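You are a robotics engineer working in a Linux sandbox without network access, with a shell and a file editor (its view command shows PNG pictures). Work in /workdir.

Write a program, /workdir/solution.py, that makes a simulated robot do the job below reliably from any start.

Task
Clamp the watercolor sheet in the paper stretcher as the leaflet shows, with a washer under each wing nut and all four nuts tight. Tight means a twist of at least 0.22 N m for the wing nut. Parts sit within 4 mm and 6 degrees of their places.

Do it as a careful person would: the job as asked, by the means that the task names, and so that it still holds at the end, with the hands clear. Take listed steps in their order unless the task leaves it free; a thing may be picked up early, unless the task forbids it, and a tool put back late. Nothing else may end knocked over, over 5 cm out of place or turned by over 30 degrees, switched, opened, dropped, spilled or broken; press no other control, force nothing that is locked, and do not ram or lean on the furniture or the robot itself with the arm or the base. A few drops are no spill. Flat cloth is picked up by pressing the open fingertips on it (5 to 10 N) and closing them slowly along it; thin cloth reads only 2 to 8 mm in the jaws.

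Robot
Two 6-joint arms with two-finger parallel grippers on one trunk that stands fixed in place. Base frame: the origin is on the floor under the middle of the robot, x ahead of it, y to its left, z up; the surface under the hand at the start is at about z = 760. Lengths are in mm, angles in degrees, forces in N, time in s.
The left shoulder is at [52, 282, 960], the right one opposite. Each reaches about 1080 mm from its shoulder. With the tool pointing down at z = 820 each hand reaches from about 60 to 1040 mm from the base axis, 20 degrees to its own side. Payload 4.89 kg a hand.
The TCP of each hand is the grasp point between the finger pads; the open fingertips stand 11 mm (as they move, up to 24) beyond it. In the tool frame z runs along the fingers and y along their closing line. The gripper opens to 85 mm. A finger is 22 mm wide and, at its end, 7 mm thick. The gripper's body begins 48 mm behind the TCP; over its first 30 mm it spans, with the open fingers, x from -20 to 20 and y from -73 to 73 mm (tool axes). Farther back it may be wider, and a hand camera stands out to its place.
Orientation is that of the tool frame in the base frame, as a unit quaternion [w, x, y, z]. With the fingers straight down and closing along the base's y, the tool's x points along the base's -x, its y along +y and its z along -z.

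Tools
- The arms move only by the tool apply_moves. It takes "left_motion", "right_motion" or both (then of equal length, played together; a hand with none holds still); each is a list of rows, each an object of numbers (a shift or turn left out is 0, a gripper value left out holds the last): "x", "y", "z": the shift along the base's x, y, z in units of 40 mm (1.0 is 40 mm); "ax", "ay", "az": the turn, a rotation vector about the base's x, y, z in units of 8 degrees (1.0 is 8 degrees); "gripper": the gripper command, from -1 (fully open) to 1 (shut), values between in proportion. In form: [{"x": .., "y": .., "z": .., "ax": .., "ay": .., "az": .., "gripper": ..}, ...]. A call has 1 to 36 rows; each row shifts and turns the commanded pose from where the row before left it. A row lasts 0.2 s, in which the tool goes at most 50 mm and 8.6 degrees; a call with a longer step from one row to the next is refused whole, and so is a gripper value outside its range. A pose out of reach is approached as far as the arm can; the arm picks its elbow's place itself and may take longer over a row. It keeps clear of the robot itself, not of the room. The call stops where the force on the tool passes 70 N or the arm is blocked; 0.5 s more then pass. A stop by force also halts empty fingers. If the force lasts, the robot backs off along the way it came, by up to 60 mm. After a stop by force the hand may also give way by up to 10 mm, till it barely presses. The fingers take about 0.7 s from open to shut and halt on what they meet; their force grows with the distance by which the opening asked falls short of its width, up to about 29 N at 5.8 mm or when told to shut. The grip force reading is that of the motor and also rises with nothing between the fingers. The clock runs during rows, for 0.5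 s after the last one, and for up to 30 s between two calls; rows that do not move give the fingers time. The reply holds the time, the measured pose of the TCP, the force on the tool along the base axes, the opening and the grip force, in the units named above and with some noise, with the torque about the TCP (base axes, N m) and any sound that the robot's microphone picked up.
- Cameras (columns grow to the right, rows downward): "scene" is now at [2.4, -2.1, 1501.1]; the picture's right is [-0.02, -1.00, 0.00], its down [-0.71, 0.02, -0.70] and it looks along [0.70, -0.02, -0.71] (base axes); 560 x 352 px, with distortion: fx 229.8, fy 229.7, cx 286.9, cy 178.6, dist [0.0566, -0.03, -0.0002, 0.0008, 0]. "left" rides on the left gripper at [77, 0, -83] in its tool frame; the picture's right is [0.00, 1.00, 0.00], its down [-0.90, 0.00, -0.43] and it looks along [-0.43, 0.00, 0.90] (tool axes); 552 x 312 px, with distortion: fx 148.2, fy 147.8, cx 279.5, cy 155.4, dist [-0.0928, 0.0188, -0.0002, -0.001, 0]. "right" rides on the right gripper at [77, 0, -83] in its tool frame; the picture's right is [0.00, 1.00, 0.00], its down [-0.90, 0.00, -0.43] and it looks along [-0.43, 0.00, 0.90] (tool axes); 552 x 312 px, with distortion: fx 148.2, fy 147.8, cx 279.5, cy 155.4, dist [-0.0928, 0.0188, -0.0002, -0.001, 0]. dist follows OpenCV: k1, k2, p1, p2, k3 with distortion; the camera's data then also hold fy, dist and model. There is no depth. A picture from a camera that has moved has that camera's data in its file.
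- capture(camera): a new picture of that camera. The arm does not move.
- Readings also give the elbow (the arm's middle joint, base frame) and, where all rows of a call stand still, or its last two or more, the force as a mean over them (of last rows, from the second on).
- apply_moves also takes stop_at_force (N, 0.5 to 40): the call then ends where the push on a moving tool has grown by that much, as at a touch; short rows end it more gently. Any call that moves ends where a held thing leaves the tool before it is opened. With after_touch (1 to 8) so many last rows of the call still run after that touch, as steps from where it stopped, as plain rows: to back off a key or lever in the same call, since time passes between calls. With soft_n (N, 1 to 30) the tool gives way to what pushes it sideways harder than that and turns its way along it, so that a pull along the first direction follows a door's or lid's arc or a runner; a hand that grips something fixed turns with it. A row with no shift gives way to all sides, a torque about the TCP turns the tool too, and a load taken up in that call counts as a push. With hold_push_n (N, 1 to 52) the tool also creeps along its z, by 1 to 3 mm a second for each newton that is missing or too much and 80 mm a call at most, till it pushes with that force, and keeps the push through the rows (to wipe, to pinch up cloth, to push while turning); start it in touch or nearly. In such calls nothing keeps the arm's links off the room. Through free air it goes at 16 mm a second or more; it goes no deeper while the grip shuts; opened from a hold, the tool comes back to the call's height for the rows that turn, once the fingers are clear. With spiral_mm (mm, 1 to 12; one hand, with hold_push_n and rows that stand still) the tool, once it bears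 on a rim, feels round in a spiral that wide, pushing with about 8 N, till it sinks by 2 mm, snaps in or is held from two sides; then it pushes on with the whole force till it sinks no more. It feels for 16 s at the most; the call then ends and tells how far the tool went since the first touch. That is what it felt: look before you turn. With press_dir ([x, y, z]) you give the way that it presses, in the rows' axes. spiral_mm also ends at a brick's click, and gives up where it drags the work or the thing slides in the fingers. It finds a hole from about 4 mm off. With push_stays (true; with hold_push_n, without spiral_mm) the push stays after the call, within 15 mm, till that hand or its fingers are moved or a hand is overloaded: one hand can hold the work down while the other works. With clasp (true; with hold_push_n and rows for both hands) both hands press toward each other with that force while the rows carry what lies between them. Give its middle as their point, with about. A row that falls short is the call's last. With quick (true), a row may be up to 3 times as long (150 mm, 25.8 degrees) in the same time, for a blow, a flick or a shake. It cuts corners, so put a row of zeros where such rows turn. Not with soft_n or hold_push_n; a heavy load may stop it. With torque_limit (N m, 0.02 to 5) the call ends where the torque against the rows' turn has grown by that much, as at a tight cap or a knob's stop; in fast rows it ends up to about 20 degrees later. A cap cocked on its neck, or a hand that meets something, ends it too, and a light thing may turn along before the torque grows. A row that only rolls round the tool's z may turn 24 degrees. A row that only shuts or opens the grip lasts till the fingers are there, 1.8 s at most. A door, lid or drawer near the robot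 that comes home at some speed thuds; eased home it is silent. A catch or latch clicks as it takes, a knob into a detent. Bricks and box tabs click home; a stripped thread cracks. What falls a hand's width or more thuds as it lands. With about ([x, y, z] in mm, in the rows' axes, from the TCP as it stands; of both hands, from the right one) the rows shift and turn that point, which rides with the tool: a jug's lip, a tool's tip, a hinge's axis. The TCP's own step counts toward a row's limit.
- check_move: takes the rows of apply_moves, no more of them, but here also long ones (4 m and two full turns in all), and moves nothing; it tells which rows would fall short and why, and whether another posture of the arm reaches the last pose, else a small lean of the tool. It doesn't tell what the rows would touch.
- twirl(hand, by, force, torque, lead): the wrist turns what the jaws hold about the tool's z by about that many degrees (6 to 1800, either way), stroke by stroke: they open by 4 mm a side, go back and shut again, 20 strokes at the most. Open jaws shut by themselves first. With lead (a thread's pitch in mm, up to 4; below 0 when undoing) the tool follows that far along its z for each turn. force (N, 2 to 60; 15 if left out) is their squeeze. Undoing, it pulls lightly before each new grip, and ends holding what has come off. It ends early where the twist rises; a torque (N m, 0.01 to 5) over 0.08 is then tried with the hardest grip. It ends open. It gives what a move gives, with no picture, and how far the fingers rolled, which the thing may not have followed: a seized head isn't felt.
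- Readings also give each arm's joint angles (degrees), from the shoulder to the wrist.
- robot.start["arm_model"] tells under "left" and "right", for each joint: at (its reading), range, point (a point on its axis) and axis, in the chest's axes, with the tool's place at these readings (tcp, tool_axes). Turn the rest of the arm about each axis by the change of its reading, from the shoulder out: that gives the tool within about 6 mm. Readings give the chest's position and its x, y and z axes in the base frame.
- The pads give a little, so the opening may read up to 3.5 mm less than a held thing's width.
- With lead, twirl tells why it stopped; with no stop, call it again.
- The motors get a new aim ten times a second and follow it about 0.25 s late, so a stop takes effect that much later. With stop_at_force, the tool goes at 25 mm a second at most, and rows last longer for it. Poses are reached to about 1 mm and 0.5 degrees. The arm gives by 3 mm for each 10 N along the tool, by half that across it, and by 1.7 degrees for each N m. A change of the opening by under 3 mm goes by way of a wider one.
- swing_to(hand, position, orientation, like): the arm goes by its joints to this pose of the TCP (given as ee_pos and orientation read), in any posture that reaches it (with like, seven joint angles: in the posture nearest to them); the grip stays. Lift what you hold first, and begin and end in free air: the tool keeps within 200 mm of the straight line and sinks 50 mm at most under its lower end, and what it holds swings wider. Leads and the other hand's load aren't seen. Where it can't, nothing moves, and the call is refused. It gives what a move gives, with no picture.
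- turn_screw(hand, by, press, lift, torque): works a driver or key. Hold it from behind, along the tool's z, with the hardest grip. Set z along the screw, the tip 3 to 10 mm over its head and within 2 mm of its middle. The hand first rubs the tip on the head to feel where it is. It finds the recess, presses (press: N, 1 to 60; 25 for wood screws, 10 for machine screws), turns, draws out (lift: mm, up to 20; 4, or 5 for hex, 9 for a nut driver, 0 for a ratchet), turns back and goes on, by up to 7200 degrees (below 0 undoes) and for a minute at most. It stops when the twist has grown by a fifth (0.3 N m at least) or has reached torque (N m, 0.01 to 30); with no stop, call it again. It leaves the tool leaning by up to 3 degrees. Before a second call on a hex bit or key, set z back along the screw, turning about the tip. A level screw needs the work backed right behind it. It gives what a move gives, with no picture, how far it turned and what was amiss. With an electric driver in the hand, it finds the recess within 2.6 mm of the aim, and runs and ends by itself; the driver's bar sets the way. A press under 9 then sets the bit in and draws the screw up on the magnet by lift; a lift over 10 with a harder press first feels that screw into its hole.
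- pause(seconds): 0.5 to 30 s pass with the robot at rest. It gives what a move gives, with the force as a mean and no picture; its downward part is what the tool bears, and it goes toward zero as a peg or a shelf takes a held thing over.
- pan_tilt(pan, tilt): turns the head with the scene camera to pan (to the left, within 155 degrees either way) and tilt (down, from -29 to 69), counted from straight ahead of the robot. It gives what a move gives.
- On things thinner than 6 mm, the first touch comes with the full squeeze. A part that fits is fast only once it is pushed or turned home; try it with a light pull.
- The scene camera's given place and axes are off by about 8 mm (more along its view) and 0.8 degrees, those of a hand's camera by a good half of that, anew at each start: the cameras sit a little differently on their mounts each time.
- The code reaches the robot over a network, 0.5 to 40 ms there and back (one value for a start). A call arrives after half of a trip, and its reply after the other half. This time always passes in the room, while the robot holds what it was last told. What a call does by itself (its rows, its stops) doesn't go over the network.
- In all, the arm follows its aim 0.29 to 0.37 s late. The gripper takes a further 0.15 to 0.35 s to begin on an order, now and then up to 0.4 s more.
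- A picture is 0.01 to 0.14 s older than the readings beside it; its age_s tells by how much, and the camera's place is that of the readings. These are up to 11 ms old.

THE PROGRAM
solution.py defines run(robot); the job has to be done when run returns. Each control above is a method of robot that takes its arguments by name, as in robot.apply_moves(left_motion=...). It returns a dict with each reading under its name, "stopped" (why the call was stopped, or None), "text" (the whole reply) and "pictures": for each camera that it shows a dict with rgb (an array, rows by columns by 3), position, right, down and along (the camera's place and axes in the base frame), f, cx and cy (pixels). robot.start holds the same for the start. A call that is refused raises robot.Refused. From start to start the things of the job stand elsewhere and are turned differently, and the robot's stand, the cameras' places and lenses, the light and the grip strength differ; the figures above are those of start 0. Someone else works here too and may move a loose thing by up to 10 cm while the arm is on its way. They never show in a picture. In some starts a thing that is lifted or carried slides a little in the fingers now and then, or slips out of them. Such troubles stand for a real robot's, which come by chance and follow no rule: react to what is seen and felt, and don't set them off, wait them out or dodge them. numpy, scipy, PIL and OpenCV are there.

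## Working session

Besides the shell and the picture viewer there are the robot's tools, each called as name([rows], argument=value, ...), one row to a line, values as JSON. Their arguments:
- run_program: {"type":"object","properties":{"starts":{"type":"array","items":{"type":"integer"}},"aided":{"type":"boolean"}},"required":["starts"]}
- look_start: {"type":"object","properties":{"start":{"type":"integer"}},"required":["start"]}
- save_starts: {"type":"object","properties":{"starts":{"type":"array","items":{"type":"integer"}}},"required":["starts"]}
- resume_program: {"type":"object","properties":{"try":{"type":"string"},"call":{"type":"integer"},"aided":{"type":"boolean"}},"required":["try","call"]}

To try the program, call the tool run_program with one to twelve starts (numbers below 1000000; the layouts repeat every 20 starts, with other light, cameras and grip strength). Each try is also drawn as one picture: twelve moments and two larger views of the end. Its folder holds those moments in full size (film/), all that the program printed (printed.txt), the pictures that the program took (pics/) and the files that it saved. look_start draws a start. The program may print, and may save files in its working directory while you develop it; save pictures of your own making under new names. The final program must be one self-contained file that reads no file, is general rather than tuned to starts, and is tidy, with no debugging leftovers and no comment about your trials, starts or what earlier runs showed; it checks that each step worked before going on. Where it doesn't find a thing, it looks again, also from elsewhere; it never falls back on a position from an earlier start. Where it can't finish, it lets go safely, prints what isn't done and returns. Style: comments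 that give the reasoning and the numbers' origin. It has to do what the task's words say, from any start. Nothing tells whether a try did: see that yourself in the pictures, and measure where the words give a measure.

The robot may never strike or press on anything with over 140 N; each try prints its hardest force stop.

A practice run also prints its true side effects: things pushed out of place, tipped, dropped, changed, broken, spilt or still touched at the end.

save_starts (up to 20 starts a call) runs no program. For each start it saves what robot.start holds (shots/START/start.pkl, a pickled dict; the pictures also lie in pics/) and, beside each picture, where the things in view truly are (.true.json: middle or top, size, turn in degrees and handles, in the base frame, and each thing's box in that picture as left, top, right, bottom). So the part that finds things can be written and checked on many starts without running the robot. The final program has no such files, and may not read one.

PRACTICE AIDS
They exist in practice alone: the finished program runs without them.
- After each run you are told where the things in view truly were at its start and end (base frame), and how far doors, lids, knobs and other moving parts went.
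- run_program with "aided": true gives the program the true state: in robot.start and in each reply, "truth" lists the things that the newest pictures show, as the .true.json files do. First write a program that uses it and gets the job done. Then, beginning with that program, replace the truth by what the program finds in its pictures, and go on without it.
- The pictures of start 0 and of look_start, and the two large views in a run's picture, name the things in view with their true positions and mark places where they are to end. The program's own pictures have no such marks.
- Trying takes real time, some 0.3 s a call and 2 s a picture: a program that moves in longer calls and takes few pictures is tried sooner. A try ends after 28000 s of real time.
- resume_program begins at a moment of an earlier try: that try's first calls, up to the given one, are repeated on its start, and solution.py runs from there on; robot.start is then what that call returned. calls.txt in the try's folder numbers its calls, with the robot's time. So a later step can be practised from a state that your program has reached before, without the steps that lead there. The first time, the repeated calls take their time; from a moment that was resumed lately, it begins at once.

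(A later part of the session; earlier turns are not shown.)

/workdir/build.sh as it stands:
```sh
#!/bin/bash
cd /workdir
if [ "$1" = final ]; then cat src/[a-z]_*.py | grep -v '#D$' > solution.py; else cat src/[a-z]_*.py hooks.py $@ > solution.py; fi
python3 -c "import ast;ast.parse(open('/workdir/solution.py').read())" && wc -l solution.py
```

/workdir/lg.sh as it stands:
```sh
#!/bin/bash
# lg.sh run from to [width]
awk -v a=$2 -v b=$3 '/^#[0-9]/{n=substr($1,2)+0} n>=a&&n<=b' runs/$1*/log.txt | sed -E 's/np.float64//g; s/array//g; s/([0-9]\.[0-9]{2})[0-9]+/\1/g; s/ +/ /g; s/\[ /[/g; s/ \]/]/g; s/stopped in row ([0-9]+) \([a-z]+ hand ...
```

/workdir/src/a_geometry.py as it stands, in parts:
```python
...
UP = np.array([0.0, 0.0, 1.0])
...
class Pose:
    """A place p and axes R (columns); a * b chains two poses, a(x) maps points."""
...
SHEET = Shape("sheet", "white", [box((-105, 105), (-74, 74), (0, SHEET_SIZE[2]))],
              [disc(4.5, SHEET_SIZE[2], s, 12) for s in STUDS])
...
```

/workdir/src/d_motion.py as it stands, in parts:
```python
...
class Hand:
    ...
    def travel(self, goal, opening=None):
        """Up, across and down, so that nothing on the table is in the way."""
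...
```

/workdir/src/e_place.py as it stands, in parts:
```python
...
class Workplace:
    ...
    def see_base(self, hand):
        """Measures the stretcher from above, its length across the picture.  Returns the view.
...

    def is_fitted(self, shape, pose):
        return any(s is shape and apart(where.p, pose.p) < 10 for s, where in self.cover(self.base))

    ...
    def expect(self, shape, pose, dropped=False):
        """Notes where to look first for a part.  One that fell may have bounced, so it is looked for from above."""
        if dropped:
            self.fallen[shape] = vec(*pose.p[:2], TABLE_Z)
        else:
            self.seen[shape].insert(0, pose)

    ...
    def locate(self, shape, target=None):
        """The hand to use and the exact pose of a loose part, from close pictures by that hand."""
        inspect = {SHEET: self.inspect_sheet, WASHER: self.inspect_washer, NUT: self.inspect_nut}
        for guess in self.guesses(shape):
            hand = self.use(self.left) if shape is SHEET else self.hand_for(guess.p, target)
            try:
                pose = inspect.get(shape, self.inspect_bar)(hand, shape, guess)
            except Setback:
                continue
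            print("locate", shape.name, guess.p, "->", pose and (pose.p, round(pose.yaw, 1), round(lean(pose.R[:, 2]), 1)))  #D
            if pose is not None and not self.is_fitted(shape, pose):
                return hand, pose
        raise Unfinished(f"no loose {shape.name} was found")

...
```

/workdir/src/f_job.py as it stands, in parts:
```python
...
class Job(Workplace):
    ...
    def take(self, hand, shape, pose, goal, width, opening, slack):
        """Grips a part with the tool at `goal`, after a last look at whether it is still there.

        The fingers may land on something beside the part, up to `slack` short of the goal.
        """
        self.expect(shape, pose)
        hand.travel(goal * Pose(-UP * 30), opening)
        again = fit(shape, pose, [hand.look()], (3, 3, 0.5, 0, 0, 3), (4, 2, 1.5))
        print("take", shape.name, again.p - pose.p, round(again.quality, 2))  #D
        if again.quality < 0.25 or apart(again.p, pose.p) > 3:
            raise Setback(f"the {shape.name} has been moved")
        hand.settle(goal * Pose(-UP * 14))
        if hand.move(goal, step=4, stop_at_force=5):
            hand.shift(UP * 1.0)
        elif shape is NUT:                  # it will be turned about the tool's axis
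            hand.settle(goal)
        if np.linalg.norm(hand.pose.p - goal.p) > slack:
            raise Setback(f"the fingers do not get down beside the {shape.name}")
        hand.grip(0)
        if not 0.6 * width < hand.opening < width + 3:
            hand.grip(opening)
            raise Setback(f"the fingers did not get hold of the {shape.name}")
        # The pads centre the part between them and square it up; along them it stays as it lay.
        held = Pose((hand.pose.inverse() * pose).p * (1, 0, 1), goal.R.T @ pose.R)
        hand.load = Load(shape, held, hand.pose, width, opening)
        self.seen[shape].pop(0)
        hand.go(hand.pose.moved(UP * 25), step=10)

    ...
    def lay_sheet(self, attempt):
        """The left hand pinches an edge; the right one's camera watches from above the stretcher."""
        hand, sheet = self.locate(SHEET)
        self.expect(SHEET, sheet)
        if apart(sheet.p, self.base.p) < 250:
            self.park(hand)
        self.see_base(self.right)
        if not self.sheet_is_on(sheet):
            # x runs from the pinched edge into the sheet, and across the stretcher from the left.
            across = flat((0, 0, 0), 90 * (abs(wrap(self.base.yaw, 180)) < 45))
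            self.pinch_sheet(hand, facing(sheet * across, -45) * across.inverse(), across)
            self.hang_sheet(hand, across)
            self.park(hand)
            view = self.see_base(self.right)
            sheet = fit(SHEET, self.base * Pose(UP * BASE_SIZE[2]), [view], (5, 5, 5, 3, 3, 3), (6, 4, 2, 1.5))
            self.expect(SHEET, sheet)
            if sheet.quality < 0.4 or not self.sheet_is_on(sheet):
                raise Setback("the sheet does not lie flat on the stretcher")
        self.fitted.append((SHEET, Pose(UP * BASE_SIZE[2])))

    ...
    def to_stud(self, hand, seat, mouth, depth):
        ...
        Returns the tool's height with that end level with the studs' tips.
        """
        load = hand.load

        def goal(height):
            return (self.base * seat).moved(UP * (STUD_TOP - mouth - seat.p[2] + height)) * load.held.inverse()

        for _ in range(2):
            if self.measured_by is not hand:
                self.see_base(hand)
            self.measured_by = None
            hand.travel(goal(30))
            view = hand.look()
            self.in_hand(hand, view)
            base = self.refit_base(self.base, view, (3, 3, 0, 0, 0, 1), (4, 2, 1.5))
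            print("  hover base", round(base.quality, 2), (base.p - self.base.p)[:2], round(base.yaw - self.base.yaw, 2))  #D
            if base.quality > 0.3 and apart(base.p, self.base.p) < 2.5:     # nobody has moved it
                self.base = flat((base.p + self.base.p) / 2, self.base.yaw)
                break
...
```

```bash
cd /workdir && python3 - <<'E'
p='/workdir/src/e_place.py'; s=open(p).read()
s=s.replace('''            if pose is not None and not self.is_fitted(shape, pose):
                return hand, pose''','''            if pose is not None and not self.is_fitted(shape, pose):
                self.expect(shape, pose)        # till it is in the hand
                return hand, pose''')
s=s.replace('''    def is_fitted(''','''    def know_base(self, hand):
        if self.measured_by is not hand:
            self.see_base(hand)

    def is_fitted(''')
open(p,'w').write(s)
p='/workdir/src/f_job.py'; s=open(p).read()
import re
s=re.sub(r'''( +)self\.expect\(\w+, \w+\)\n +if self.measured_by is not hand:\n +self.see_base\(hand\)\n +self.seen\[\w+\].pop\(0\)\n''',r'\1self.know_base(hand)\n',s)
s=s.replace('''            if self.measured_by is not hand:
                self.see_base(hand)
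''','''            self.know_base(hand)
''')
s=s.replace('''        self.expect(shape, pose)
        hand.travel(goal * Pose(-UP * 30), opening)''','''        hand.travel(goal * Pose(-UP * 30), opening)''')
s=s.replace('''        hand, sheet = self.locate(SHEET)
        self.expect(SHEET, sheet)
''','''        hand, sheet = self.locate(SHEET)
''')
open(p,'w').write(s)
E
grep -n "know_base\|expect(" src/f_job.py; ./build.sh
cat > sm.sh <<'E'
#!/bin/bash
# summary of a run: sm.sh 016_start60 [from] [to]
awk -v a=${2:-0} -v b=${3:-99999} '/^#[0-9]/{n=substr($1,2)+0; next} n>=a&&n<=b{print "#" n, $0}' runs/$1*/log.txt | grep -vE "base fits|hover base|^#[0-9]+ (left|right|base) |  bar |  washer " | sed -E 's/np.float64//g; s/array//g; s/([0-9]\.[0-9]{2})[0-9]+/\1/g; s/ +/ /g; s/\[ /[/g; s/ \]/]/g' | cut -c1-${4:-130}
E
chmod +x sm.sh
```

```text
60:                self.expect(hand.load.shape, hand.pose * hand.load.held, dropped=not hand.holding)
134:            self.expect(SHEET, sheet)
274:            self.know_base(hand)
330:            self.know_base(hand)
341:                self.expect(shape, self.base * seat, dropped=True)
347:        self.know_base(hand)
374:        self.expect(NUT, flat(spot))
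465:            self.know_base(hand)
1559 solution.py
```

run_program(starts=[60,69,70,74])

```text
start 60: the program ran to its end; ended at 1089 s after 733 calls; force stops 0; side effects: none; picture: runs/016_start60/film.png
truly, at the start (base frame, mm): paper stretcher middle [709.0, 85.0, 784.0], turned -100.0 degrees; watercolor sheet middle [770.0, 394.0, 785.0], turned -92.0 degrees; short lap bar middle [638.0, -145.0, 783.0], turned -90.0 degrees; long lap bar middle [758.0, -185.0, 783.0], turned -90.0 degrees; short lap bar middle [695.0, -145.0, 783.0], turned -90.0 degrees; long lap bar middle [815.0, -185.0, 783.0], turned -90.0 degrees; nylon washer middle [652.0, 487.0, 777.0], turned -92.0 degrees; nylon washer middle [650.0, 427.0, 777.0], turned -92.0 degrees; nylon washer middle [648.0, 367.0, 777.0], turned -92.0 degrees; nylon washer middle [646.0, 308.0, 777.0], turned -92.0 degrees; wing nut middle [782.0, -396.0, 770.0], turned -62.0 degrees; wing nut middle [587.0, -340.0, 770.0], turned 68.0 degrees; wing nut middle [679.0, -411.0, 770.0], turned 56.0 degrees; wing nut middle [779.0, -335.0, 778.0], turned -70.0 degrees; paper rest board middle [734.0, 395.0, 772.0], turned -92.0 degrees; stretcher bar board middle [728.0, -200.0, 768.0], turned -90.0 degrees
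truly, at the end (base frame, mm): paper stretcher middle [708.0, 105.0, 784.0], turned -123.0 degrees; watercolor sheet middle [708.0, 104.0, 781.0], turned -123.0 degrees; short lap bar middle [758.0, 182.0, 788.0], turned -33.0 degrees; long lap bar middle [657.0, 138.0, 789.0], turned -123.0 degrees; short lap bar middle [657.0, 28.0, 788.0], turned 147.0 degrees; long lap bar middle [759.0, 71.0, 788.0], turned -123.0 degrees; nylon washer middle [606.0, 62.0, 799.0], turned -115.0 degrees; nylon washer middle [809.0, 148.0, 798.0], turned -118.0 degrees; nylon washer middle [707.0, -5.0, 798.0], turned -116.0 degrees; nylon washer middle [707.0, 215.0, 797.0], turned -116.0 degrees; wing nut middle [708.0, -5.0, 810.0], turned 15.0 degrees; wing nut middle [809.0, 148.0, 810.0], turned 69.0 degrees; wing nut middle [679.0, -411.0, 770.0], turned 56.0 degrees; wing nut middle [707.0, 216.0, 810.0], turned 29.0 degrees; stretcher bar board middle [728.0, -200.0, 768.0], turned -90.0 degrees; paper rest board middle [734.0, 395.0, 772.0], turned -92.0 degrees
truly, parts that move: watercolour set lid turns from 0 (shut) to 184 (open) degrees: -0 at the start, -0 to -0 on the way, -0 at the end
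#682 SETBACK the fingers lost the wing nut
#692 SETBACK the stretcher was not found
#700 SETBACK the stretcher was not found
#708 SETBACK the stretcher was not found
#716 SETBACK the stretcher was not found
#724 SETBACK the stretcher was not found
#732 SETBACK the stretcher was not found
#732 Not done: a wing nut and what follows (the stretcher was not found).

start 69: the program ran to its end; ended at 1206 s after 787 calls; force stops 0; side effects: none; picture: runs/016_start69/film.png
truly, at the start (base frame, mm): paper stretcher middle [631.0, -26.0, 784.0], turned -89.0 degrees; watercolor sheet middle [664.0, 250.0, 785.0], turned -90.0 degrees; short lap bar middle [506.0, -273.0, 777.0], turned -72.0 degrees; long lap bar middle [658.0, -335.0, 783.0], turned -90.0 degrees; short lap bar middle [677.0, -199.0, 771.0], turned 1.0 degrees; long lap bar middle [734.0, -436.0, 775.0], turned -110.0 degrees; nylon washer middle [543.0, 340.0, 777.0], turned -90.0 degrees; nylon washer middle [543.0, 280.0, 777.0], turned -90.0 degrees; nylon washer middle [543.0, 220.0, 777.0], turned -90.0 degrees; nylon washer middle [543.0, 160.0, 777.0], turned -90.0 degrees; wing nut middle [658.0, -529.0, 770.0], turned -73.0 degrees; wing nut middle [487.0, -447.0, 770.0], turned 44.0 degrees; wing nut middle [548.0, -466.0, 778.0], turned -83.0 degrees; wing nut middle [607.0, -555.0, 770.0], turned -115.0 degrees; stretcher bar board middle [628.0, -350.0, 768.0], turned -90.0 degrees; paper rest board middle [628.0, 250.0, 772.0], turned -90.0 degrees
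truly, at the end (base frame, mm): paper stretcher middle [584.0, 31.0, 784.0], turned -140.0 degrees; watercolor sheet middle [585.0, 33.0, 781.0], turned -140.0 degrees; short lap bar middle [655.0, 91.0, 788.0], turned -49.0 degrees; long lap bar middle [545.0, 79.0, 789.0], turned -140.0 degrees; short lap bar middle [514.0, -29.0, 788.0], turned -49.0 degrees; long lap bar middle [624.0, -15.0, 788.0], turned -139.0 degrees; nylon washer middle [475.0, 17.0, 799.0], turned -135.0 degrees; nylon washer middle [694.0, 44.0, 798.0], turned -134.0 degrees; nylon washer middle [554.0, -75.0, 798.0], turned 154.0 degrees; nylon washer middle [615.0, 138.0, 797.0], turned -137.0 degrees; wing nut middle [554.0, -75.0, 810.0], turned -26.0 degrees; wing nut middle [487.0, -447.0, 770.0], turned 44.0 degrees; wing nut middle [615.0, 137.0, 810.0], turned 4.0 degrees; wing nut middle [694.0, 44.0, 810.0], turned -102.0 degrees; paper rest board middle [639.0, 314.0, 772.0], turned -90.0 degrees; stretcher bar board middle [628.0, -350.0, 768.0], turned -90.0 degrees
truly, parts that move: watercolour set lid turns from 0 (shut) to 184 (open) degrees: -0 at the start, -0 to -0 on the way, -0 at the end
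#227 SETBACK the fingers did not get hold of the washer
#675 SETBACK the fingers lost the wing nut
#710 SETBACK the fingers lost the wing nut
#752 SETBACK the fingers lost the wing nut
#762 SETBACK the stretcher was not found
#770 SETBACK the stretcher was not found
#778 SETBACK the stretcher was not found
#786 SETBACK the stretcher was not found
#786 Not done: a wing nut and what follows (the stretcher was not found).

start 70: the program ran to its end; ended at 1176 s after 789 calls; force stops 0; side effects: none; picture: runs/016_start70/film.png
truly, at the start (base frame, mm): paper stretcher middle [612.0, 62.0, 784.0], turned -179.0 degrees; watercolor sheet middle [674.0, 395.0, 785.0], turned -90.0 degrees; short lap bar middle [532.0, -140.0, 783.0], turned -87.0 degrees; long lap bar middle [647.0, -205.0, 781.0], turned 87.0 degrees; short lap bar middle [589.0, -137.0, 783.0], turned -87.0 degrees; long lap bar middle [711.0, -172.0, 783.0], turned -87.0 degrees; nylon washer middle [554.0, 486.0, 777.0], turned -90.0 degrees; nylon washer middle [553.0, 426.0, 777.0], turned -90.0 degrees; nylon washer middle [553.0, 366.0, 777.0], turned -90.0 degrees; nylon washer middle [553.0, 306.0, 777.0], turned -90.0 degrees; wing nut middle [549.0, -386.0, 770.0], turned 35.0 degrees; wing nut middle [524.0, -311.0, 778.0], turned -133.0 degrees; wing nut middle [708.0, -324.0, 778.0], turned -69.0 degrees; wing nut middle [601.0, -397.0, 770.0], turned -38.0 degrees; stretcher bar board middle [625.0, -191.0, 768.0], turned -87.0 degrees; paper rest board middle [638.0, 395.0, 772.0], turned -90.0 degrees
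truly, at the end (base frame, mm): paper stretcher middle [645.0, 164.0, 784.0], turned 96.0 degrees; watercolor sheet middle [645.0, 164.0, 781.0], turned 95.0 degrees; short lap bar middle [654.0, 72.0, 788.0], turned -175.0 degrees; long lap bar middle [584.0, 159.0, 788.0], turned -85.0 degrees; short lap bar middle [636.0, 256.0, 788.0], turned -175.0 degrees; long lap bar middle [705.0, 170.0, 789.0], turned -85.0 degrees; nylon washer middle [696.0, 261.0, 799.0], turned 179.0 degrees; nylon washer middle [593.0, 67.0, 798.0], turned -171.0 degrees; nylon washer middle [576.0, 250.0, 798.0], turned -152.0 degrees; nylon washer middle [715.0, 79.0, 797.0], turned -178.0 degrees; wing nut middle [549.0, -386.0, 770.0], turned 35.0 degrees; wing nut middle [715.0, 79.0, 810.0], turned 29.0 degrees; wing nut middle [708.0, -325.0, 778.0], turned -70.0 degrees; wing nut middle [601.0, -397.0, 770.0], turned -38.0 degrees; paper rest board middle [637.0, 430.0, 772.0], turned -90.0 degrees; stretcher bar board middle [625.0, -191.0, 768.0], turned -87.0 degrees
truly, parts that move: watercolour set lid turns from 0 (shut) to 184 (open) degrees: -0 at the start, -0 to -0 on the way, -0 at the end
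#163 SETBACK the right hand was stopped: stopped in row 11 (right hand): the held thing left the tool; the commande
#239 SETBACK the long bar does not go down its stud
#387 SETBACK the washer is not in its place
#545 SETBACK the fingers lost the wing nut
#584 SETBACK the fingers lost the wing nut
#622 SETBACK the fingers lost the wing nut
#656 SETBACK the fingers lost the wing nut
#690 SETBACK the fingers lost the wing nut
#728 SETBACK the fingers lost the wing nut
#782 SETBACK the right hand was stopped: stopped in row 3 (right hand): the force on the tool changed by as much as
#788 Not done: a wing nut and what follows (the right hand was stopped: stopped in row 3 (right hand): the force on

start 74: the program ran to its end; ended at 1227 s after 806 calls; force stops 0; side effects: none; picture: runs/016_start74/film.png
truly, at the start (base frame, mm): paper stretcher middle [750.0, 79.0, 784.0], turned -90.0 degrees; watercolor sheet middle [764.0, 400.0, 785.0], turned -92.0 degrees; short lap bar middle [598.0, -62.0, 771.0], turned 90.0 degrees; long lap bar middle [758.0, -185.0, 783.0], turned -90.0 degrees; short lap bar middle [681.0, -409.0, 767.0], turned -5.0 degrees; long lap bar middle [815.0, -185.0, 783.0], turned -90.0 degrees; nylon washer middle [646.0, 493.0, 777.0], turned -92.0 degrees; nylon washer middle [644.0, 433.0, 777.0], turned -92.0 degrees; nylon washer middle [642.0, 373.0, 777.0], turned -92.0 degrees; nylon washer middle [641.0, 313.0, 777.0], turned -92.0 degrees; wing nut middle [681.0, -231.0, 778.0], turned 135.0 degrees; wing nut middle [677.0, -324.0, 778.0], turned 123.0 degrees; wing nut middle [627.0, -367.0, 767.0], turned 6.0 degrees; wing nut middle [764.0, -319.0, 778.0], turned 7.0 degrees; stretcher bar board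 middle [728.0, -200.0, 768.0], turned -90.0 degrees; paper rest board middle [728.0, 401.0, 772.0], turned -92.0 degrees
truly, at the end (base frame, mm): paper stretcher middle [711.0, 109.0, 784.0], turned -119.0 degrees; watercolor sheet middle [711.0, 109.0, 781.0], turned -119.0 degrees; short lap bar middle [756.0, 189.0, 788.0], turned -29.0 degrees; long lap bar middle [658.0, 138.0, 789.0], turned -119.0 degrees; short lap bar middle [667.0, 28.0, 788.0], turned -28.0 degrees; long lap bar middle [765.0, 79.0, 788.0], turned -119.0 degrees; nylon washer middle [809.0, 160.0, 798.0], turned -122.0 degrees; nylon washer middle [721.0, -1.0, 798.0], turned -122.0 degrees; nylon washer middle [703.0, 219.0, 797.0], turned -123.0 degrees; nylon washer middle [615.0, 58.0, 799.0], turned -122.0 degrees; wing nut middle [681.0, -231.0, 778.0], turned 135.0 degrees; wing nut middle [721.0, -1.0, 810.0], turned -170.0 degrees; wing nut middle [809.0, 161.0, 810.0], turned 60.0 degrees; wing nut middle [702.0, 219.0, 810.0], turned 25.0 degrees; stretcher bar board middle [728.0, -200.0, 768.0], turned -90.0 degrees; paper rest board middle [728.0, 401.0, 772.0], turned -92.0 degrees
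truly, parts that move: watercolour set lid turns from 0 (shut) to 184 (open) degrees: -0 at the start, -0 to -0 on the way, -0 at the end
#114 SETBACK the long bar has slipped out of the fingers
#320 SETBACK the wing nut has slipped out of the fingers
#602 SETBACK the wing nut has slipped out of the fingers
#672 SETBACK the wing nut has slipped out of the fingers
#771 SETBACK the fingers lost the wing nut
#781 SETBACK the stretcher was not found
#789 SETBACK the stretcher was not found
#797 SETBACK the stretcher was not found
#805 SETBACK the stretcher was not found
#805 Not done: a wing nut and what follows (the stretcher was not found).
```

```bash
cd /workdir; ./sm.sh 016_start60 0 690
```

```text
#15 == the sheet
#20 locate sheet [774.27 393.3 772.93] -> (([769.61, 393.71, 785.04]), 88.3, 0.1)
#22 holes 322.6 [24.85 25.23 25.12 24.96] 0.72
#24 take sheet [0.49 -0.27 -0.07] 0.83
#31 sheet 0.71 0.73 [3.09 2.21 90.6] [0.19 16.14 -0.17]
#34 sheet 0.71 0.74 [3.55 -0.65 80.27] [0.2 16.26 -0.16]
#37 sheet 0.71 0.5 [4.39 0.65 48.91] [0.2 15.57 0.22]
#37 far holes [93.02 1.04 24.22] 0.10
#39 sheet 0.76 0.56 [0.7 -1.09 36.87] [-0.04 9.21 -0.17]
#42 near holes [-90.11 -0.81 51.6] [0.08 -0.01 0.] 0.59
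#48 holes 1.5 [20.21 19.32 20.55 18.98] 0.76
#48 == a short bar
#53 locate short bar [639.65 -144.54 782.94] -> (([639.46, -144.75, 783.03]), -90.0, 0.0)
#55 take short bar [-0.02 -0.4 -0.43] 0.86
#62 held 0.8 [-2.86 0.89 0.72] [0.01 1.27 0.13]
#65 DEPTH short bar 5.32 off [-0.07 0.08]
#66 SEATED -0.42
#70 CHECK short bar 0.53 [0.08 0.96 0.] 0.53
#70 == a short bar
#75 locate short bar [696.85 -144.15 782.42] -> (([696.38, -143.99, 781.94]), 89.8, 0.0)
#77 take short bar [-0.4 0.1 0.05] 0.79
#86 held 0.8 [-1.17 0.9 -0.05] [0. 1.18 0.24]
#89 DEPTH short bar 6.88 off [0.56 0.09]
#90 SEATED 0.12
#94 CHECK short bar 0.78 [0.18 0.41 0.] 0.69
#94 == a long bar
#99 locate long bar [760.07 -184.07 782.14] -> (([759.74, -185.16, 782.85]), -90.2, 0.0)
#101 take long bar [0.07 -0.37 0.14] 0.91
#109 held 0.81 [0.16 1.75 0.16] [-0. 0.15 0.23]
#113 DEPTH long bar 7.22 off [0.26 0.22]
#114 before 4.18
#115 before 3.78
#116 before 3.68
#117 SEATED 3.68
#126 held 0.83 [-0.24 -0.1 -0.07] [-0. 1.78 -0.1]
#131 DEPTH long bar 6.04 off [-0.59 0.5]
#132 before 6.96
#133 before 7.06
#134 before 6.96
#135 SEATED 6.86
#144 held 0.85 [0.24 -0.09 0.87] [-0. 0.19 -0.03]
#148 DEPTH long bar 6.82 off [-0.21 0.55]
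#149 SEATED 1.88
#153 CHECK long bar 0.77 [0.16 -0.92 0.] 0.63
#153 == a long bar
#158 locate long bar [816.6 -184.23 783.14] -> (([816.49, -185.26, 784.25]), -90.2, 0.0)
#160 take long bar [-0.11 0.34 -0.56] 0.96
#169 held 0.84 [0.23 1.61 0.58] [0.03 -0.73 0.4]
#173 DEPTH long bar 5.12 off [0.03 -0.48]
#174 before 8.48
#175 before 8.38
#176 before 8.38
#177 SEATED 8.58
#186 held 0.8 [0.23 -0.26 0.37] [-0.04 4.28 -0.18]
#190 DEPTH long bar 4.83 off [0.28 -0.19]
#191 before 5.37
#192 SEATED -0.03
#196 CHECK long bar 0.62 [0.11 -0.25 0.] 0.64
#196 == a washer
#202 locate washer [645.67 307.12 775.] -> (([646.12, 308.08, 775.]), 0.0, 0.0)
#207 take washer [0.81 0.02 -0.1] 0.78
#223 DEPTH washer 5.3 off [-0.08 -0.06]
#224 SEATED 0.3
#228 CHECK washer 0.8 [0.44 0.65 0.] 0.5
#228 == a washer
#233 locate washer [647.73 367.25 775.] -> (([647.75, 368. , 775.]), 0.0, 0.0)
#236 take washer [0.71 -0.06 -0.04] 0.75
#248 DEPTH washer 4.89 off [-0.17 -0.24]
#249 SEATED 0.01
#253 CHECK washer 0.87 [-0.12 -0.5 0.] 0.64
#253 == a washer
#258 locate washer [649.39 427.49 775.] -> (([649.83, 428.31, 775.]), 0.0, 0.0)
#261 take washer [1.03 0.34 -0.03] 0.77
#274 DEPTH washer 6.2 off [0.13 -0.15]
#275 SEATED 0.2
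#279 CHECK washer 0.82 [0.72 -0.78 0.] 0.36
#279 == a washer
#284 locate washer [651.2 487.95 775.] -> (([651.59, 488.46, 775.]), 0.0, 0.0)
#287 take washer [0.84 0.26 -0.07] 0.75
#302 DEPTH washer 1.4 off [0.46 0.15]
#302 before 10.8
#303 SEATED 0.1
#307 CHECK washer 0.93 [-0.92 -0.46 0.] 0.72
#307 == a wing nut
#316 nut (([780.88, -332.98, 768.65]), 0.55, 15.34)
#316 locate wing nut [781.52 -337.45 771.] -> (([780.88, -332.98, 768.65]), 114.1, 15.3)
#321 take wing nut [0.08 0.38 -0.04] 0.68
#333 STAND [-0.22 0.24 1.84]
#344 nut (([714.06, 87.74, 780.68]), 0.7, 1.03)
#344 locate wing nut [711.35 86.46 780.8] -> (([713.92, 87.54, 780.8]), 0.3, 0.0)
#347 take wing nut [0.02 -0.14 -0.05] 0.63
#361 DEPTH wing nut -0.0 off [0.2 -0.11]
#362 SPIRAL 1.4 [-3.33 -0.75]
#363 fore 2.0 [-2.3 -4.4 2.2]
#405 TWIST 10 0.12 -107.0 [662.1 186.9 834.6]
#409 TWIST 10 0.08 -108.0 [662.1 187. 834.6]
#413 TWIST 10 0.09 -109.3 [662.1 187. 834.6]
#417 TWIST 10 0.11 -110.2 [662.1 187. 834.6]
#421 TWIST 10 0.12 -111.4 [662.1 187. 834.6]
#425 TWIST 10 0.09 -112.3 [662.1 187. 834.6]
#432 TWIST 11 0.22 62.5 [661.8 186.7 834.]
#436 TWIST 11 0.06 61.7 [661.8 186.7 834.]
#440 TWIST 11 0.12 60.7 [661.8 186.7 834.]
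#444 TWIST 11 0.12 59.5 [661.8 186.7 834.]
#448 TWIST 11 0.05 58.4 [661.7 186.7 834.]
#452 TWIST 11 0.13 57.2 [661.7 186.7 834.]
#457 TWIST 12 0.33 52.4 [661.6 186.7 834.]
#457 NUT [-1.6 4.69 -1.84]
#458 == a wing nut
#467 nut (([784.29, -394.35, 759.06]), 0.68, 3.46)
#467 locate wing nut [779.89 -387.83 771.] -> (([784.09, -394.98, 760.]), 118.0, 0.0)
#472 take wing nut [0.16 -0.19 -0.] 0.78
#484 DEPTH wing nut 0.8 off [-0.43 0.32]
#485 fore 1.7 [-0.3 -0.6 3.9]
#524 TWIST 10 0.14 -120.8 [754.8 -15.6 834.7]
#528 TWIST 10 0.10 -121.8 [754.8 -15.6 834.7]
#532 TWIST 10 0.1 -123.0 [754.8 -15.5 834.7]
#536 TWIST 10 0.15 -124.1 [754.8 -15.5 834.7]
#540 TWIST 10 0.15 -125.3 [754.8 -15.5 834.7]
#544 TWIST 10 0.13 -126.3 [754.8 -15.5 834.7]
#551 TWIST 11 0.21 49.4 [754.7 -15.5 834.7]
#555 TWIST 11 0.05 48.4 [754.7 -15.5 834.7]
#559 TWIST 11 0.12 47.2 [754.7 -15.5 834.7]
#563 TWIST 11 0.08 46.3 [754.7 -15.5 834.7]
#567 TWIST 11 0.05 45.2 [754.7 -15.4 834.7]
#571 TWIST 11 0.12 44.2 [754.7 -15.3 834.7]
#576 TWIST 12 0.32 40.0 [754.8 -15.3 834.7]
#576 NUT [-1.32 -0.73 -1.14]
#577 == a wing nut
#586 nut (([589.47, -339.75, 757.91]), 0.62, 3.63)
#586 locate wing nut [589.77 -340.7 771.] -> (([588.91, -339.06, 760.]), 68.2, 0.0)
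#591 take wing nut [-0.45 0.15 -0.04] 0.69
#603 STAND [0.05 -0.63 0.3]
#615 nut (([708.67, 84.92, 781.72]), 0.71, 0.97)
#615 locate wing nut [710.21 85.23 780.8] -> (([708.7 , 85.01, 780.8]), -0.2, 0.0)
#620 take wing nut [0.49 0.06 -0.03] 0.71
#633 DEPTH wing nut 1.2 off [-0.17 -0.56]
#634 fore 1.8 [-1.4 3.7 4.3]
#673 TWIST 10 -0.57 -94.6 [783.8 165.8 834.1]
#678 TWIST 11 -0.22 -139.0 [784.5 167. 835.2]
#682 SETBACK the fingers lost the wing nut
```

```bash
cd /workdir && ./lg.sh 016_start60 396 412 200 | sed 's/.hold_push_n.: /hp/; s/.torque_limit.: /tl/; s/torque grew.*//' ; ./lg.sh 016_start60 449 457 200| sed 's/.hold_push_n.: /hp/; s/.torque_limit.: /tl/; s/torque grew.*//'; ./lg.sh 016_start60 664 682 200 | sed 's/.hold_push_n.: /hp/; s/.torque_limit.: /tl/; s/torque grew.*//'
```

```text
#396 t602 r n8 [662.9 187.4 835.2] yaw -113.7 lean 0.2 F [-0.6 1.9 4.9] T [-0.09 0.06 0.05] w 3.7 {hp4, tl0.32} 
#397 t606 r n10 [662.5 186.7 833.1] yaw 66.3 lean 0.3 F [0.1 -0.3 0.2] T [0. 0.02 0.02] w 52.2 
#398 t607 r n1 [662.3 186.9 835.2] yaw 66.3 lean 0.2 F [-0.6 0.6 3.6] T [-0.02 0.01 0.03] w 3.5 
#399 t610 r n9 [662.1 186.6 834.7] yaw -113.8 lean 0.1 F [-0.4 -0.1 3.3] T [-0.03 0.05 0.] w 3.5 {hp4, tl0.32} 
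#400 t614 r n10 [662.1 186.8 833.6] yaw 66.2 lean 0.1 F [0. 0.2 0.4] T [-0.01 0. -0.01] w 52.1 
#401 t615 r n1 [662. 186.6 835.1] yaw 66.2 lean 0.0 F [-0.8 0.7 2.3] T [0.01 0.04 0.] w 2.9 
#402 t618 r n8 [662.1 187. 834.6] yaw -107.4 lean 0.2 F [0.5 -0.4 0.9] T [0.07 -0.03 -0.31] w 3.7 {hp4, tl0.32} STOP8 
#403 t619 r n1 [662.1 186.9 834.6] yaw -107.1 lean 0.2 F [-0.3 -0.7 -0.3] T [0. -0.01 -0.17] w 3.7 
#404 t619 r n1 [662.1 186.9 834.6] yaw -107.0 lean 0.1 F [-0.7 0.6 0.] T [0.08 -0.04 -0.13] w 3.7 
#405 t620 r n1 [662.1 186.9 834.6] yaw -107.0 lean 0.2 F [-1.9 -1.1 0.5] T [0.11 -0.06 -0.08] w 3.7 
TWIST 10 0.12 -107.0 [662.1 186.9 834.6]
#406 t621 r n8 [662.1 187. 834.6] yaw -108.4 lean 0.1 F [-0.6 0. -0.1] T [0.02 -0.03 -0.2] w 3.7 {tl0.19} STOP3 
#407 t622 r n1 [662.1 187. 834.6] yaw -108.1 lean 0.1 F [0.1 0.2 -1.] T [0.06 -0.04 -0.11] w 3.7 
#408 t623 r n1 [662.1 186.9 834.6] yaw -108.1 lean 0.1 F [0.4 0.2 0.8] T [0.03 -0.03 -0.09] w 3.7 
#409 t624 r n1 [662.1 187. 834.6] yaw -108.0 lean 0.1 F [-0.5 0.9 -0.6] T [0.01 -0.01 -0.06] w 3.7 
TWIST 10 0.08 -108.0 [662.1 187. 834.6]
#410 t625 r n8 [662.1 187. 834.6] yaw -109.5 lean 0.2 F [0. -0.3 0.7] T [0.03 0. -0.2] w 3.7 {tl0.23} STOP3 
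#411 t625 r n1 [662.1 187. 834.6] yaw -109.3 lean 0.1 F [-0.8 0.3 0.] T [-0.05 0.01 -0.13] w 3.7 
#412 t626 r n1 [662.1 187. 834.6] yaw -109.3 lean 0.1 F [0.6 -0.1 0.3] T [0.03 0.02 -0.06] w 3.7 
#449 t661 r n8 [661.8 186.7 834.] yaw 56.7 lean 0.3 F [-0.3 0.7 0.] T [0. -0.02 -0.2] w 3.5 {tl0.26} STOP3 
#450 t662 r n1 [661.7 186.7 834.] yaw 57.1 lean 0.3 F [0.8 0.5 1.3] T [-0.01 0.02 -0.16] w 3.5 
#451 t663 r n1 [661.7 186.7 834.] yaw 57.1 lean 0.3 F [-0.8 0.1 -0.5] T [0.01 -0.03 -0.14] w 3.5 
#452 t664 r n1 [661.7 186.7 834.] yaw 57.2 lean 0.3 F [-0.6 0.3 -0.2] T [0.01 -0.03 -0.09] w 3.5 
TWIST 11 0.13 57.2 [661.7 186.7 834.]
#453 t664 r n8 [661.8 186.7 834.] yaw 55.8 lean 0.3 F [0.4 0.9 0.] T [0.03 -0.01 -0.17] w 3.5 {tl0.19} STOP3 
#454 t665 r n8 [661.8 186.8 834.] yaw 50.7 lean 0.3 F [0.2 1.4 -0.2] T [-0.07 0.03 -0.53] w 4.3 {hp4, tl0.32} STOP2 
#455 t666 r n1 [661.6 186.7 834.] yaw 52.1 lean 0.3 F [-1.4 0. 0.] T [-0.03 0. -0.43] w 4.0 
#456 t667 r n1 [661.6 186.7 834.] yaw 52.2 lean 0.3 F [-0.5 -1.1 0.1] T [-0.02 -0.05 -0.35] w 3.5 
#457 t668 r n1 [661.6 186.7 834.] yaw 52.4 lean 0.3 F [-2. -0.1 0.] T [0.01 0.04 -0.23] w 3.5 
TWIST 12 0.33 52.4 [661.6 186.7 834.]
NUT [-1.6 4.69 -1.84]
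#664 t1006 l n9 [783.5 165.5 835.2] yaw -159.1 lean 0.3 F [-1.8 0.4 3.9] T [-0.02 0.06 0.05] w 3.5 {hp4, tl0.32} 
#665 t1009 l n10 [783.4 165.7 833.7] yaw 20.4 lean 0.1 F [0.2 0.5 1.] T [0. -0.01 0.02] w 52.8 
#666 t1011 l n1 [783.9 166. 835.3] yaw 20.5 lean 0.0 F [-0.9 1. 3.5] T [0. -0.03 -0.03] w 3.2 
#667 t1013 l n8 [783.6 165.9 834.8] yaw -159.1 lean 0.1 F [-1.2 0.1 4.6] T [0.04 0.01 0.1] w 3.9 {hp4, tl0.32} 
#668 t1017 l n10 [783.4 166.5 833.] yaw 20.9 lean 0.1 F [-0.8 1.5 0.3] T [-0.03 -0.01 -0.02] w 52.0 
#669 t1019 l n1 [783.7 166.3 834.8] yaw 20.9 lean 0.0 F [-0.5 -0.4 3.] T [0.03 0.02 0.05] w 3.6 
#670 t1021 l n9 [783.9 165.9 834.1] yaw -94.5 lean 0.2 F [3. -1.2 -0.4] T [0. -0.07 0.54] w 4.9 {hp4, tl0.32} STOP8 
#671 t1022 l n1 [783.9 165.9 834.1] yaw -94.5 lean 0.2 F [2. 0.4 -0.9] T [-0.02 -0.06 0.58] w 4.9 
#672 t1022 l n1 [783.9 165.9 834.1] yaw -94.6 lean 0.2 F [3.4 -1.1 0.2] T [0.07 -0.04 0.57] w 4.9 
#673 t1023 l n1 [783.8 165.8 834.1] yaw -94.6 lean 0.2 F [2.6 -1. -0.8] T [0.01 -0.04 0.57] w 4.9 
TWIST 10 -0.57 -94.6 [783.8 165.8 834.1]
#674 t1026 l n8 [783.6 165.5 834.3] yaw -118.3 lean 0.3 F [1.3 -3. 1.3] T [-0.06 -0.09 0.72] w 10.4 {tl0.89} 
#675 t1027 l n2 [784.5 167.1 835.2] yaw -139.3 lean 0.2 F [1.6 2.8 2.5] T [0. -0.03 0.2] w 8.0 {hp4, tl0.32} STOP2 
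#676 t1028 l n1 [784.5 167. 835.2] yaw -139.0 lean 0.2 F [1.4 1.7 2.3] T [0.01 -0.04 0.21] w 8.0 
#677 t1028 l n1 [784.5 167. 835.2] yaw -139.0 lean 0.2 F [2.1 2.7 3.1] T [0. -0.04 0.24] w 8.0 
#678 t1029 l n1 [784.5 167. 835.2] yaw -139.0 lean 0.2 F [1.4 2.7 2.5] T [-0.01 -0.05 0.23] w 8.0 
TWIST 11 -0.22 -139.0 [784.5 167. 835.2]
#679 t1031 l n8 [784.1 167.1 836.1] yaw -162.8 lean 0.3 F [-2.2 4.8 4.1] T [0.07 0.04 0.15] w 9.8 {tl0.54} 
#680 t1035 l n10 [782.6 165.4 833.5] yaw 17.0 lean 0.6 F [-4.2 -1.2 0.4] T [-0.03 0.03 -0.13] w 51.5 
#681 t1036 l n1 [783.6 165.4 833.5] yaw 16.7 lean 0.5 F [0.2 0.6 -0.3] T [-0.03 0. 0.02] w 0.0 
#682 t1038 l n1 [783.6 165.8 833.4] yaw 16.6 lean 0.5 F [-2.4 0.7 0.3] T [-0.02 0.05 -0.07] w 51.8 
SETBACK the fingers lost the wing nut
```

```bash
cd /workdir; ls; wc -l src/*.py; cat build.sh; cat sm.sh lg.sh; cat hooks.py
```

```text
base.py
build.sh
cal1.py
calf.py
cam.py
data.py
dev.py
fixL0.npy
fixR0.npy
hooks.py
lay.py
lg.sh
m1.py
pics
runs
sh.py
shots
sm.sh
solution.py
src
src_old1
src_old2
start0
t1.py
t10.py
t11.py
t12.py
t13.py
t14.py
t15.py
t16.py
t17.py
t18.py
t19.py
t2.py
t20.py
t21.py
t3.py
t4.py
t5.py
t6.py
t7.py
t8.py
t9.py
tr.py
v
x1.py
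x2.py
  156 src/a_geometry.py
  302 src/b_vision.py
  130 src/c_finding.py
  200 src/d_motion.py
  226 src/e_place.py
  519 src/f_job.py
 1533 total
#!/bin/bash
cd /workdir
if [ "$1" = final ]; then cat src/[a-z]_*.py | grep -v '#D$' > solution.py; else cat src/[a-z]_*.py hooks.py $@ > solution.py; fi
python3 -c "import ast;ast.parse(open('/workdir/solution.py').read())" && wc -l solution.py
#!/bin/bash
# summary of a run: sm.sh 016_start60 [from] [to]
awk -v a=${2:-0} -v b=${3:-99999} '/^#[0-9]/{n=substr($1,2)+0; next} n>=a&&n<=b{print "#" n, $0}' runs/$1*/log.txt | grep -vE "base fits|hover base|^#[0-9]+ (left|right|base) |  bar |  washer " | sed -E 's/np.float64//g; s/array//g; s/([0-9]\.[0-9]{2})[0-9]+/\1/g; s/ +/ /g; s/\[ /[/g; s/ \]/]/g' | cut -c1-${4:-130}
#!/bin/bash
# lg.sh run from to [width]
awk -v a=$2 -v b=$3 '/^#[0-9]/{n=substr($1,2)+0} n>=a&&n<=b' runs/$1*/log.txt | sed -E 's/np.float64//g; s/array//g; s/([0-9]\.[0-9]{2})[0-9]+/\1/g; s/ +/ /g; s/\[ /[/g; s/ \]/]/g; s/stopped in row ([0-9]+) \([a-z]+ hand\): the/STOP\1/; s/force on the tool changed by as much as was asked.*/touch/; s/.stop_at_force.: /saf/' | cut -c1-${4:-170}


# ---- development hooks
import pickle, time, traceback, builtins
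np.set_printoptions(precision=2, suppress=True, linewidth=200)
_call, _look, _run = Rig.call, Hand.look, run
_n = [0]; _log = open("log.txt", "w"); say = builtins.print
def print(*a):
    say(*a, file=_log, flush=True)
    if a and isinstance(a[0], str) and a[0].startswith(("Done", "Not done", "SETBACK")): say("#%d" % _n[0], " ".join(map(str, a))[:110])
def _logcall(self, control, **a):
    r = _call(self, control, **a); _n[0] += 1
    for h in (self.left, self.right):
        if h.name + "_motion" in a or a.get("hand") == h.name or control == "pause":
            o = {k: v for k, v in a.items() if "motion" not in k}
            print("#%d t%.0f %s n%d" % (_n[0], self.state["time_s"], h.name[0], len(a.get(h.name + "_motion", []))), h.pose.p, "yaw %.1f lean %.1f" % (tool_yaw(h.pose), lean(-h.pose.R[:, 2])), "F", h.reading("force"), "T", h.reading("ft_torque"), "w", h.opening, o or "", (r or "")[:100], self.state.get("sound") or "")
    return r
def _loglook(self):
    v = _look(self); _n[0] += 1
    print("#%d look %s" % (_n[0], self.name))
    pickle.dump(dict(rgb=v.rgb.astype("u1"), given=(v.given.p, v.given.R), focal=v.focal, middle=v.middle, dist=v.dist, tool=(v.tool.p, v.tool.R), opening=v.opening, mount=self.mount, cast=self.cast, hand=self.name), open("v%04d.pkl" % _n[0], "wb"))
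    return v
Rig.call, Hand.look = _logcall, _loglook
def run(robot):
    try: _run(robot)
    except Exception: print(traceback.format_exc()); say(traceback.format_exc()[-300:])
```

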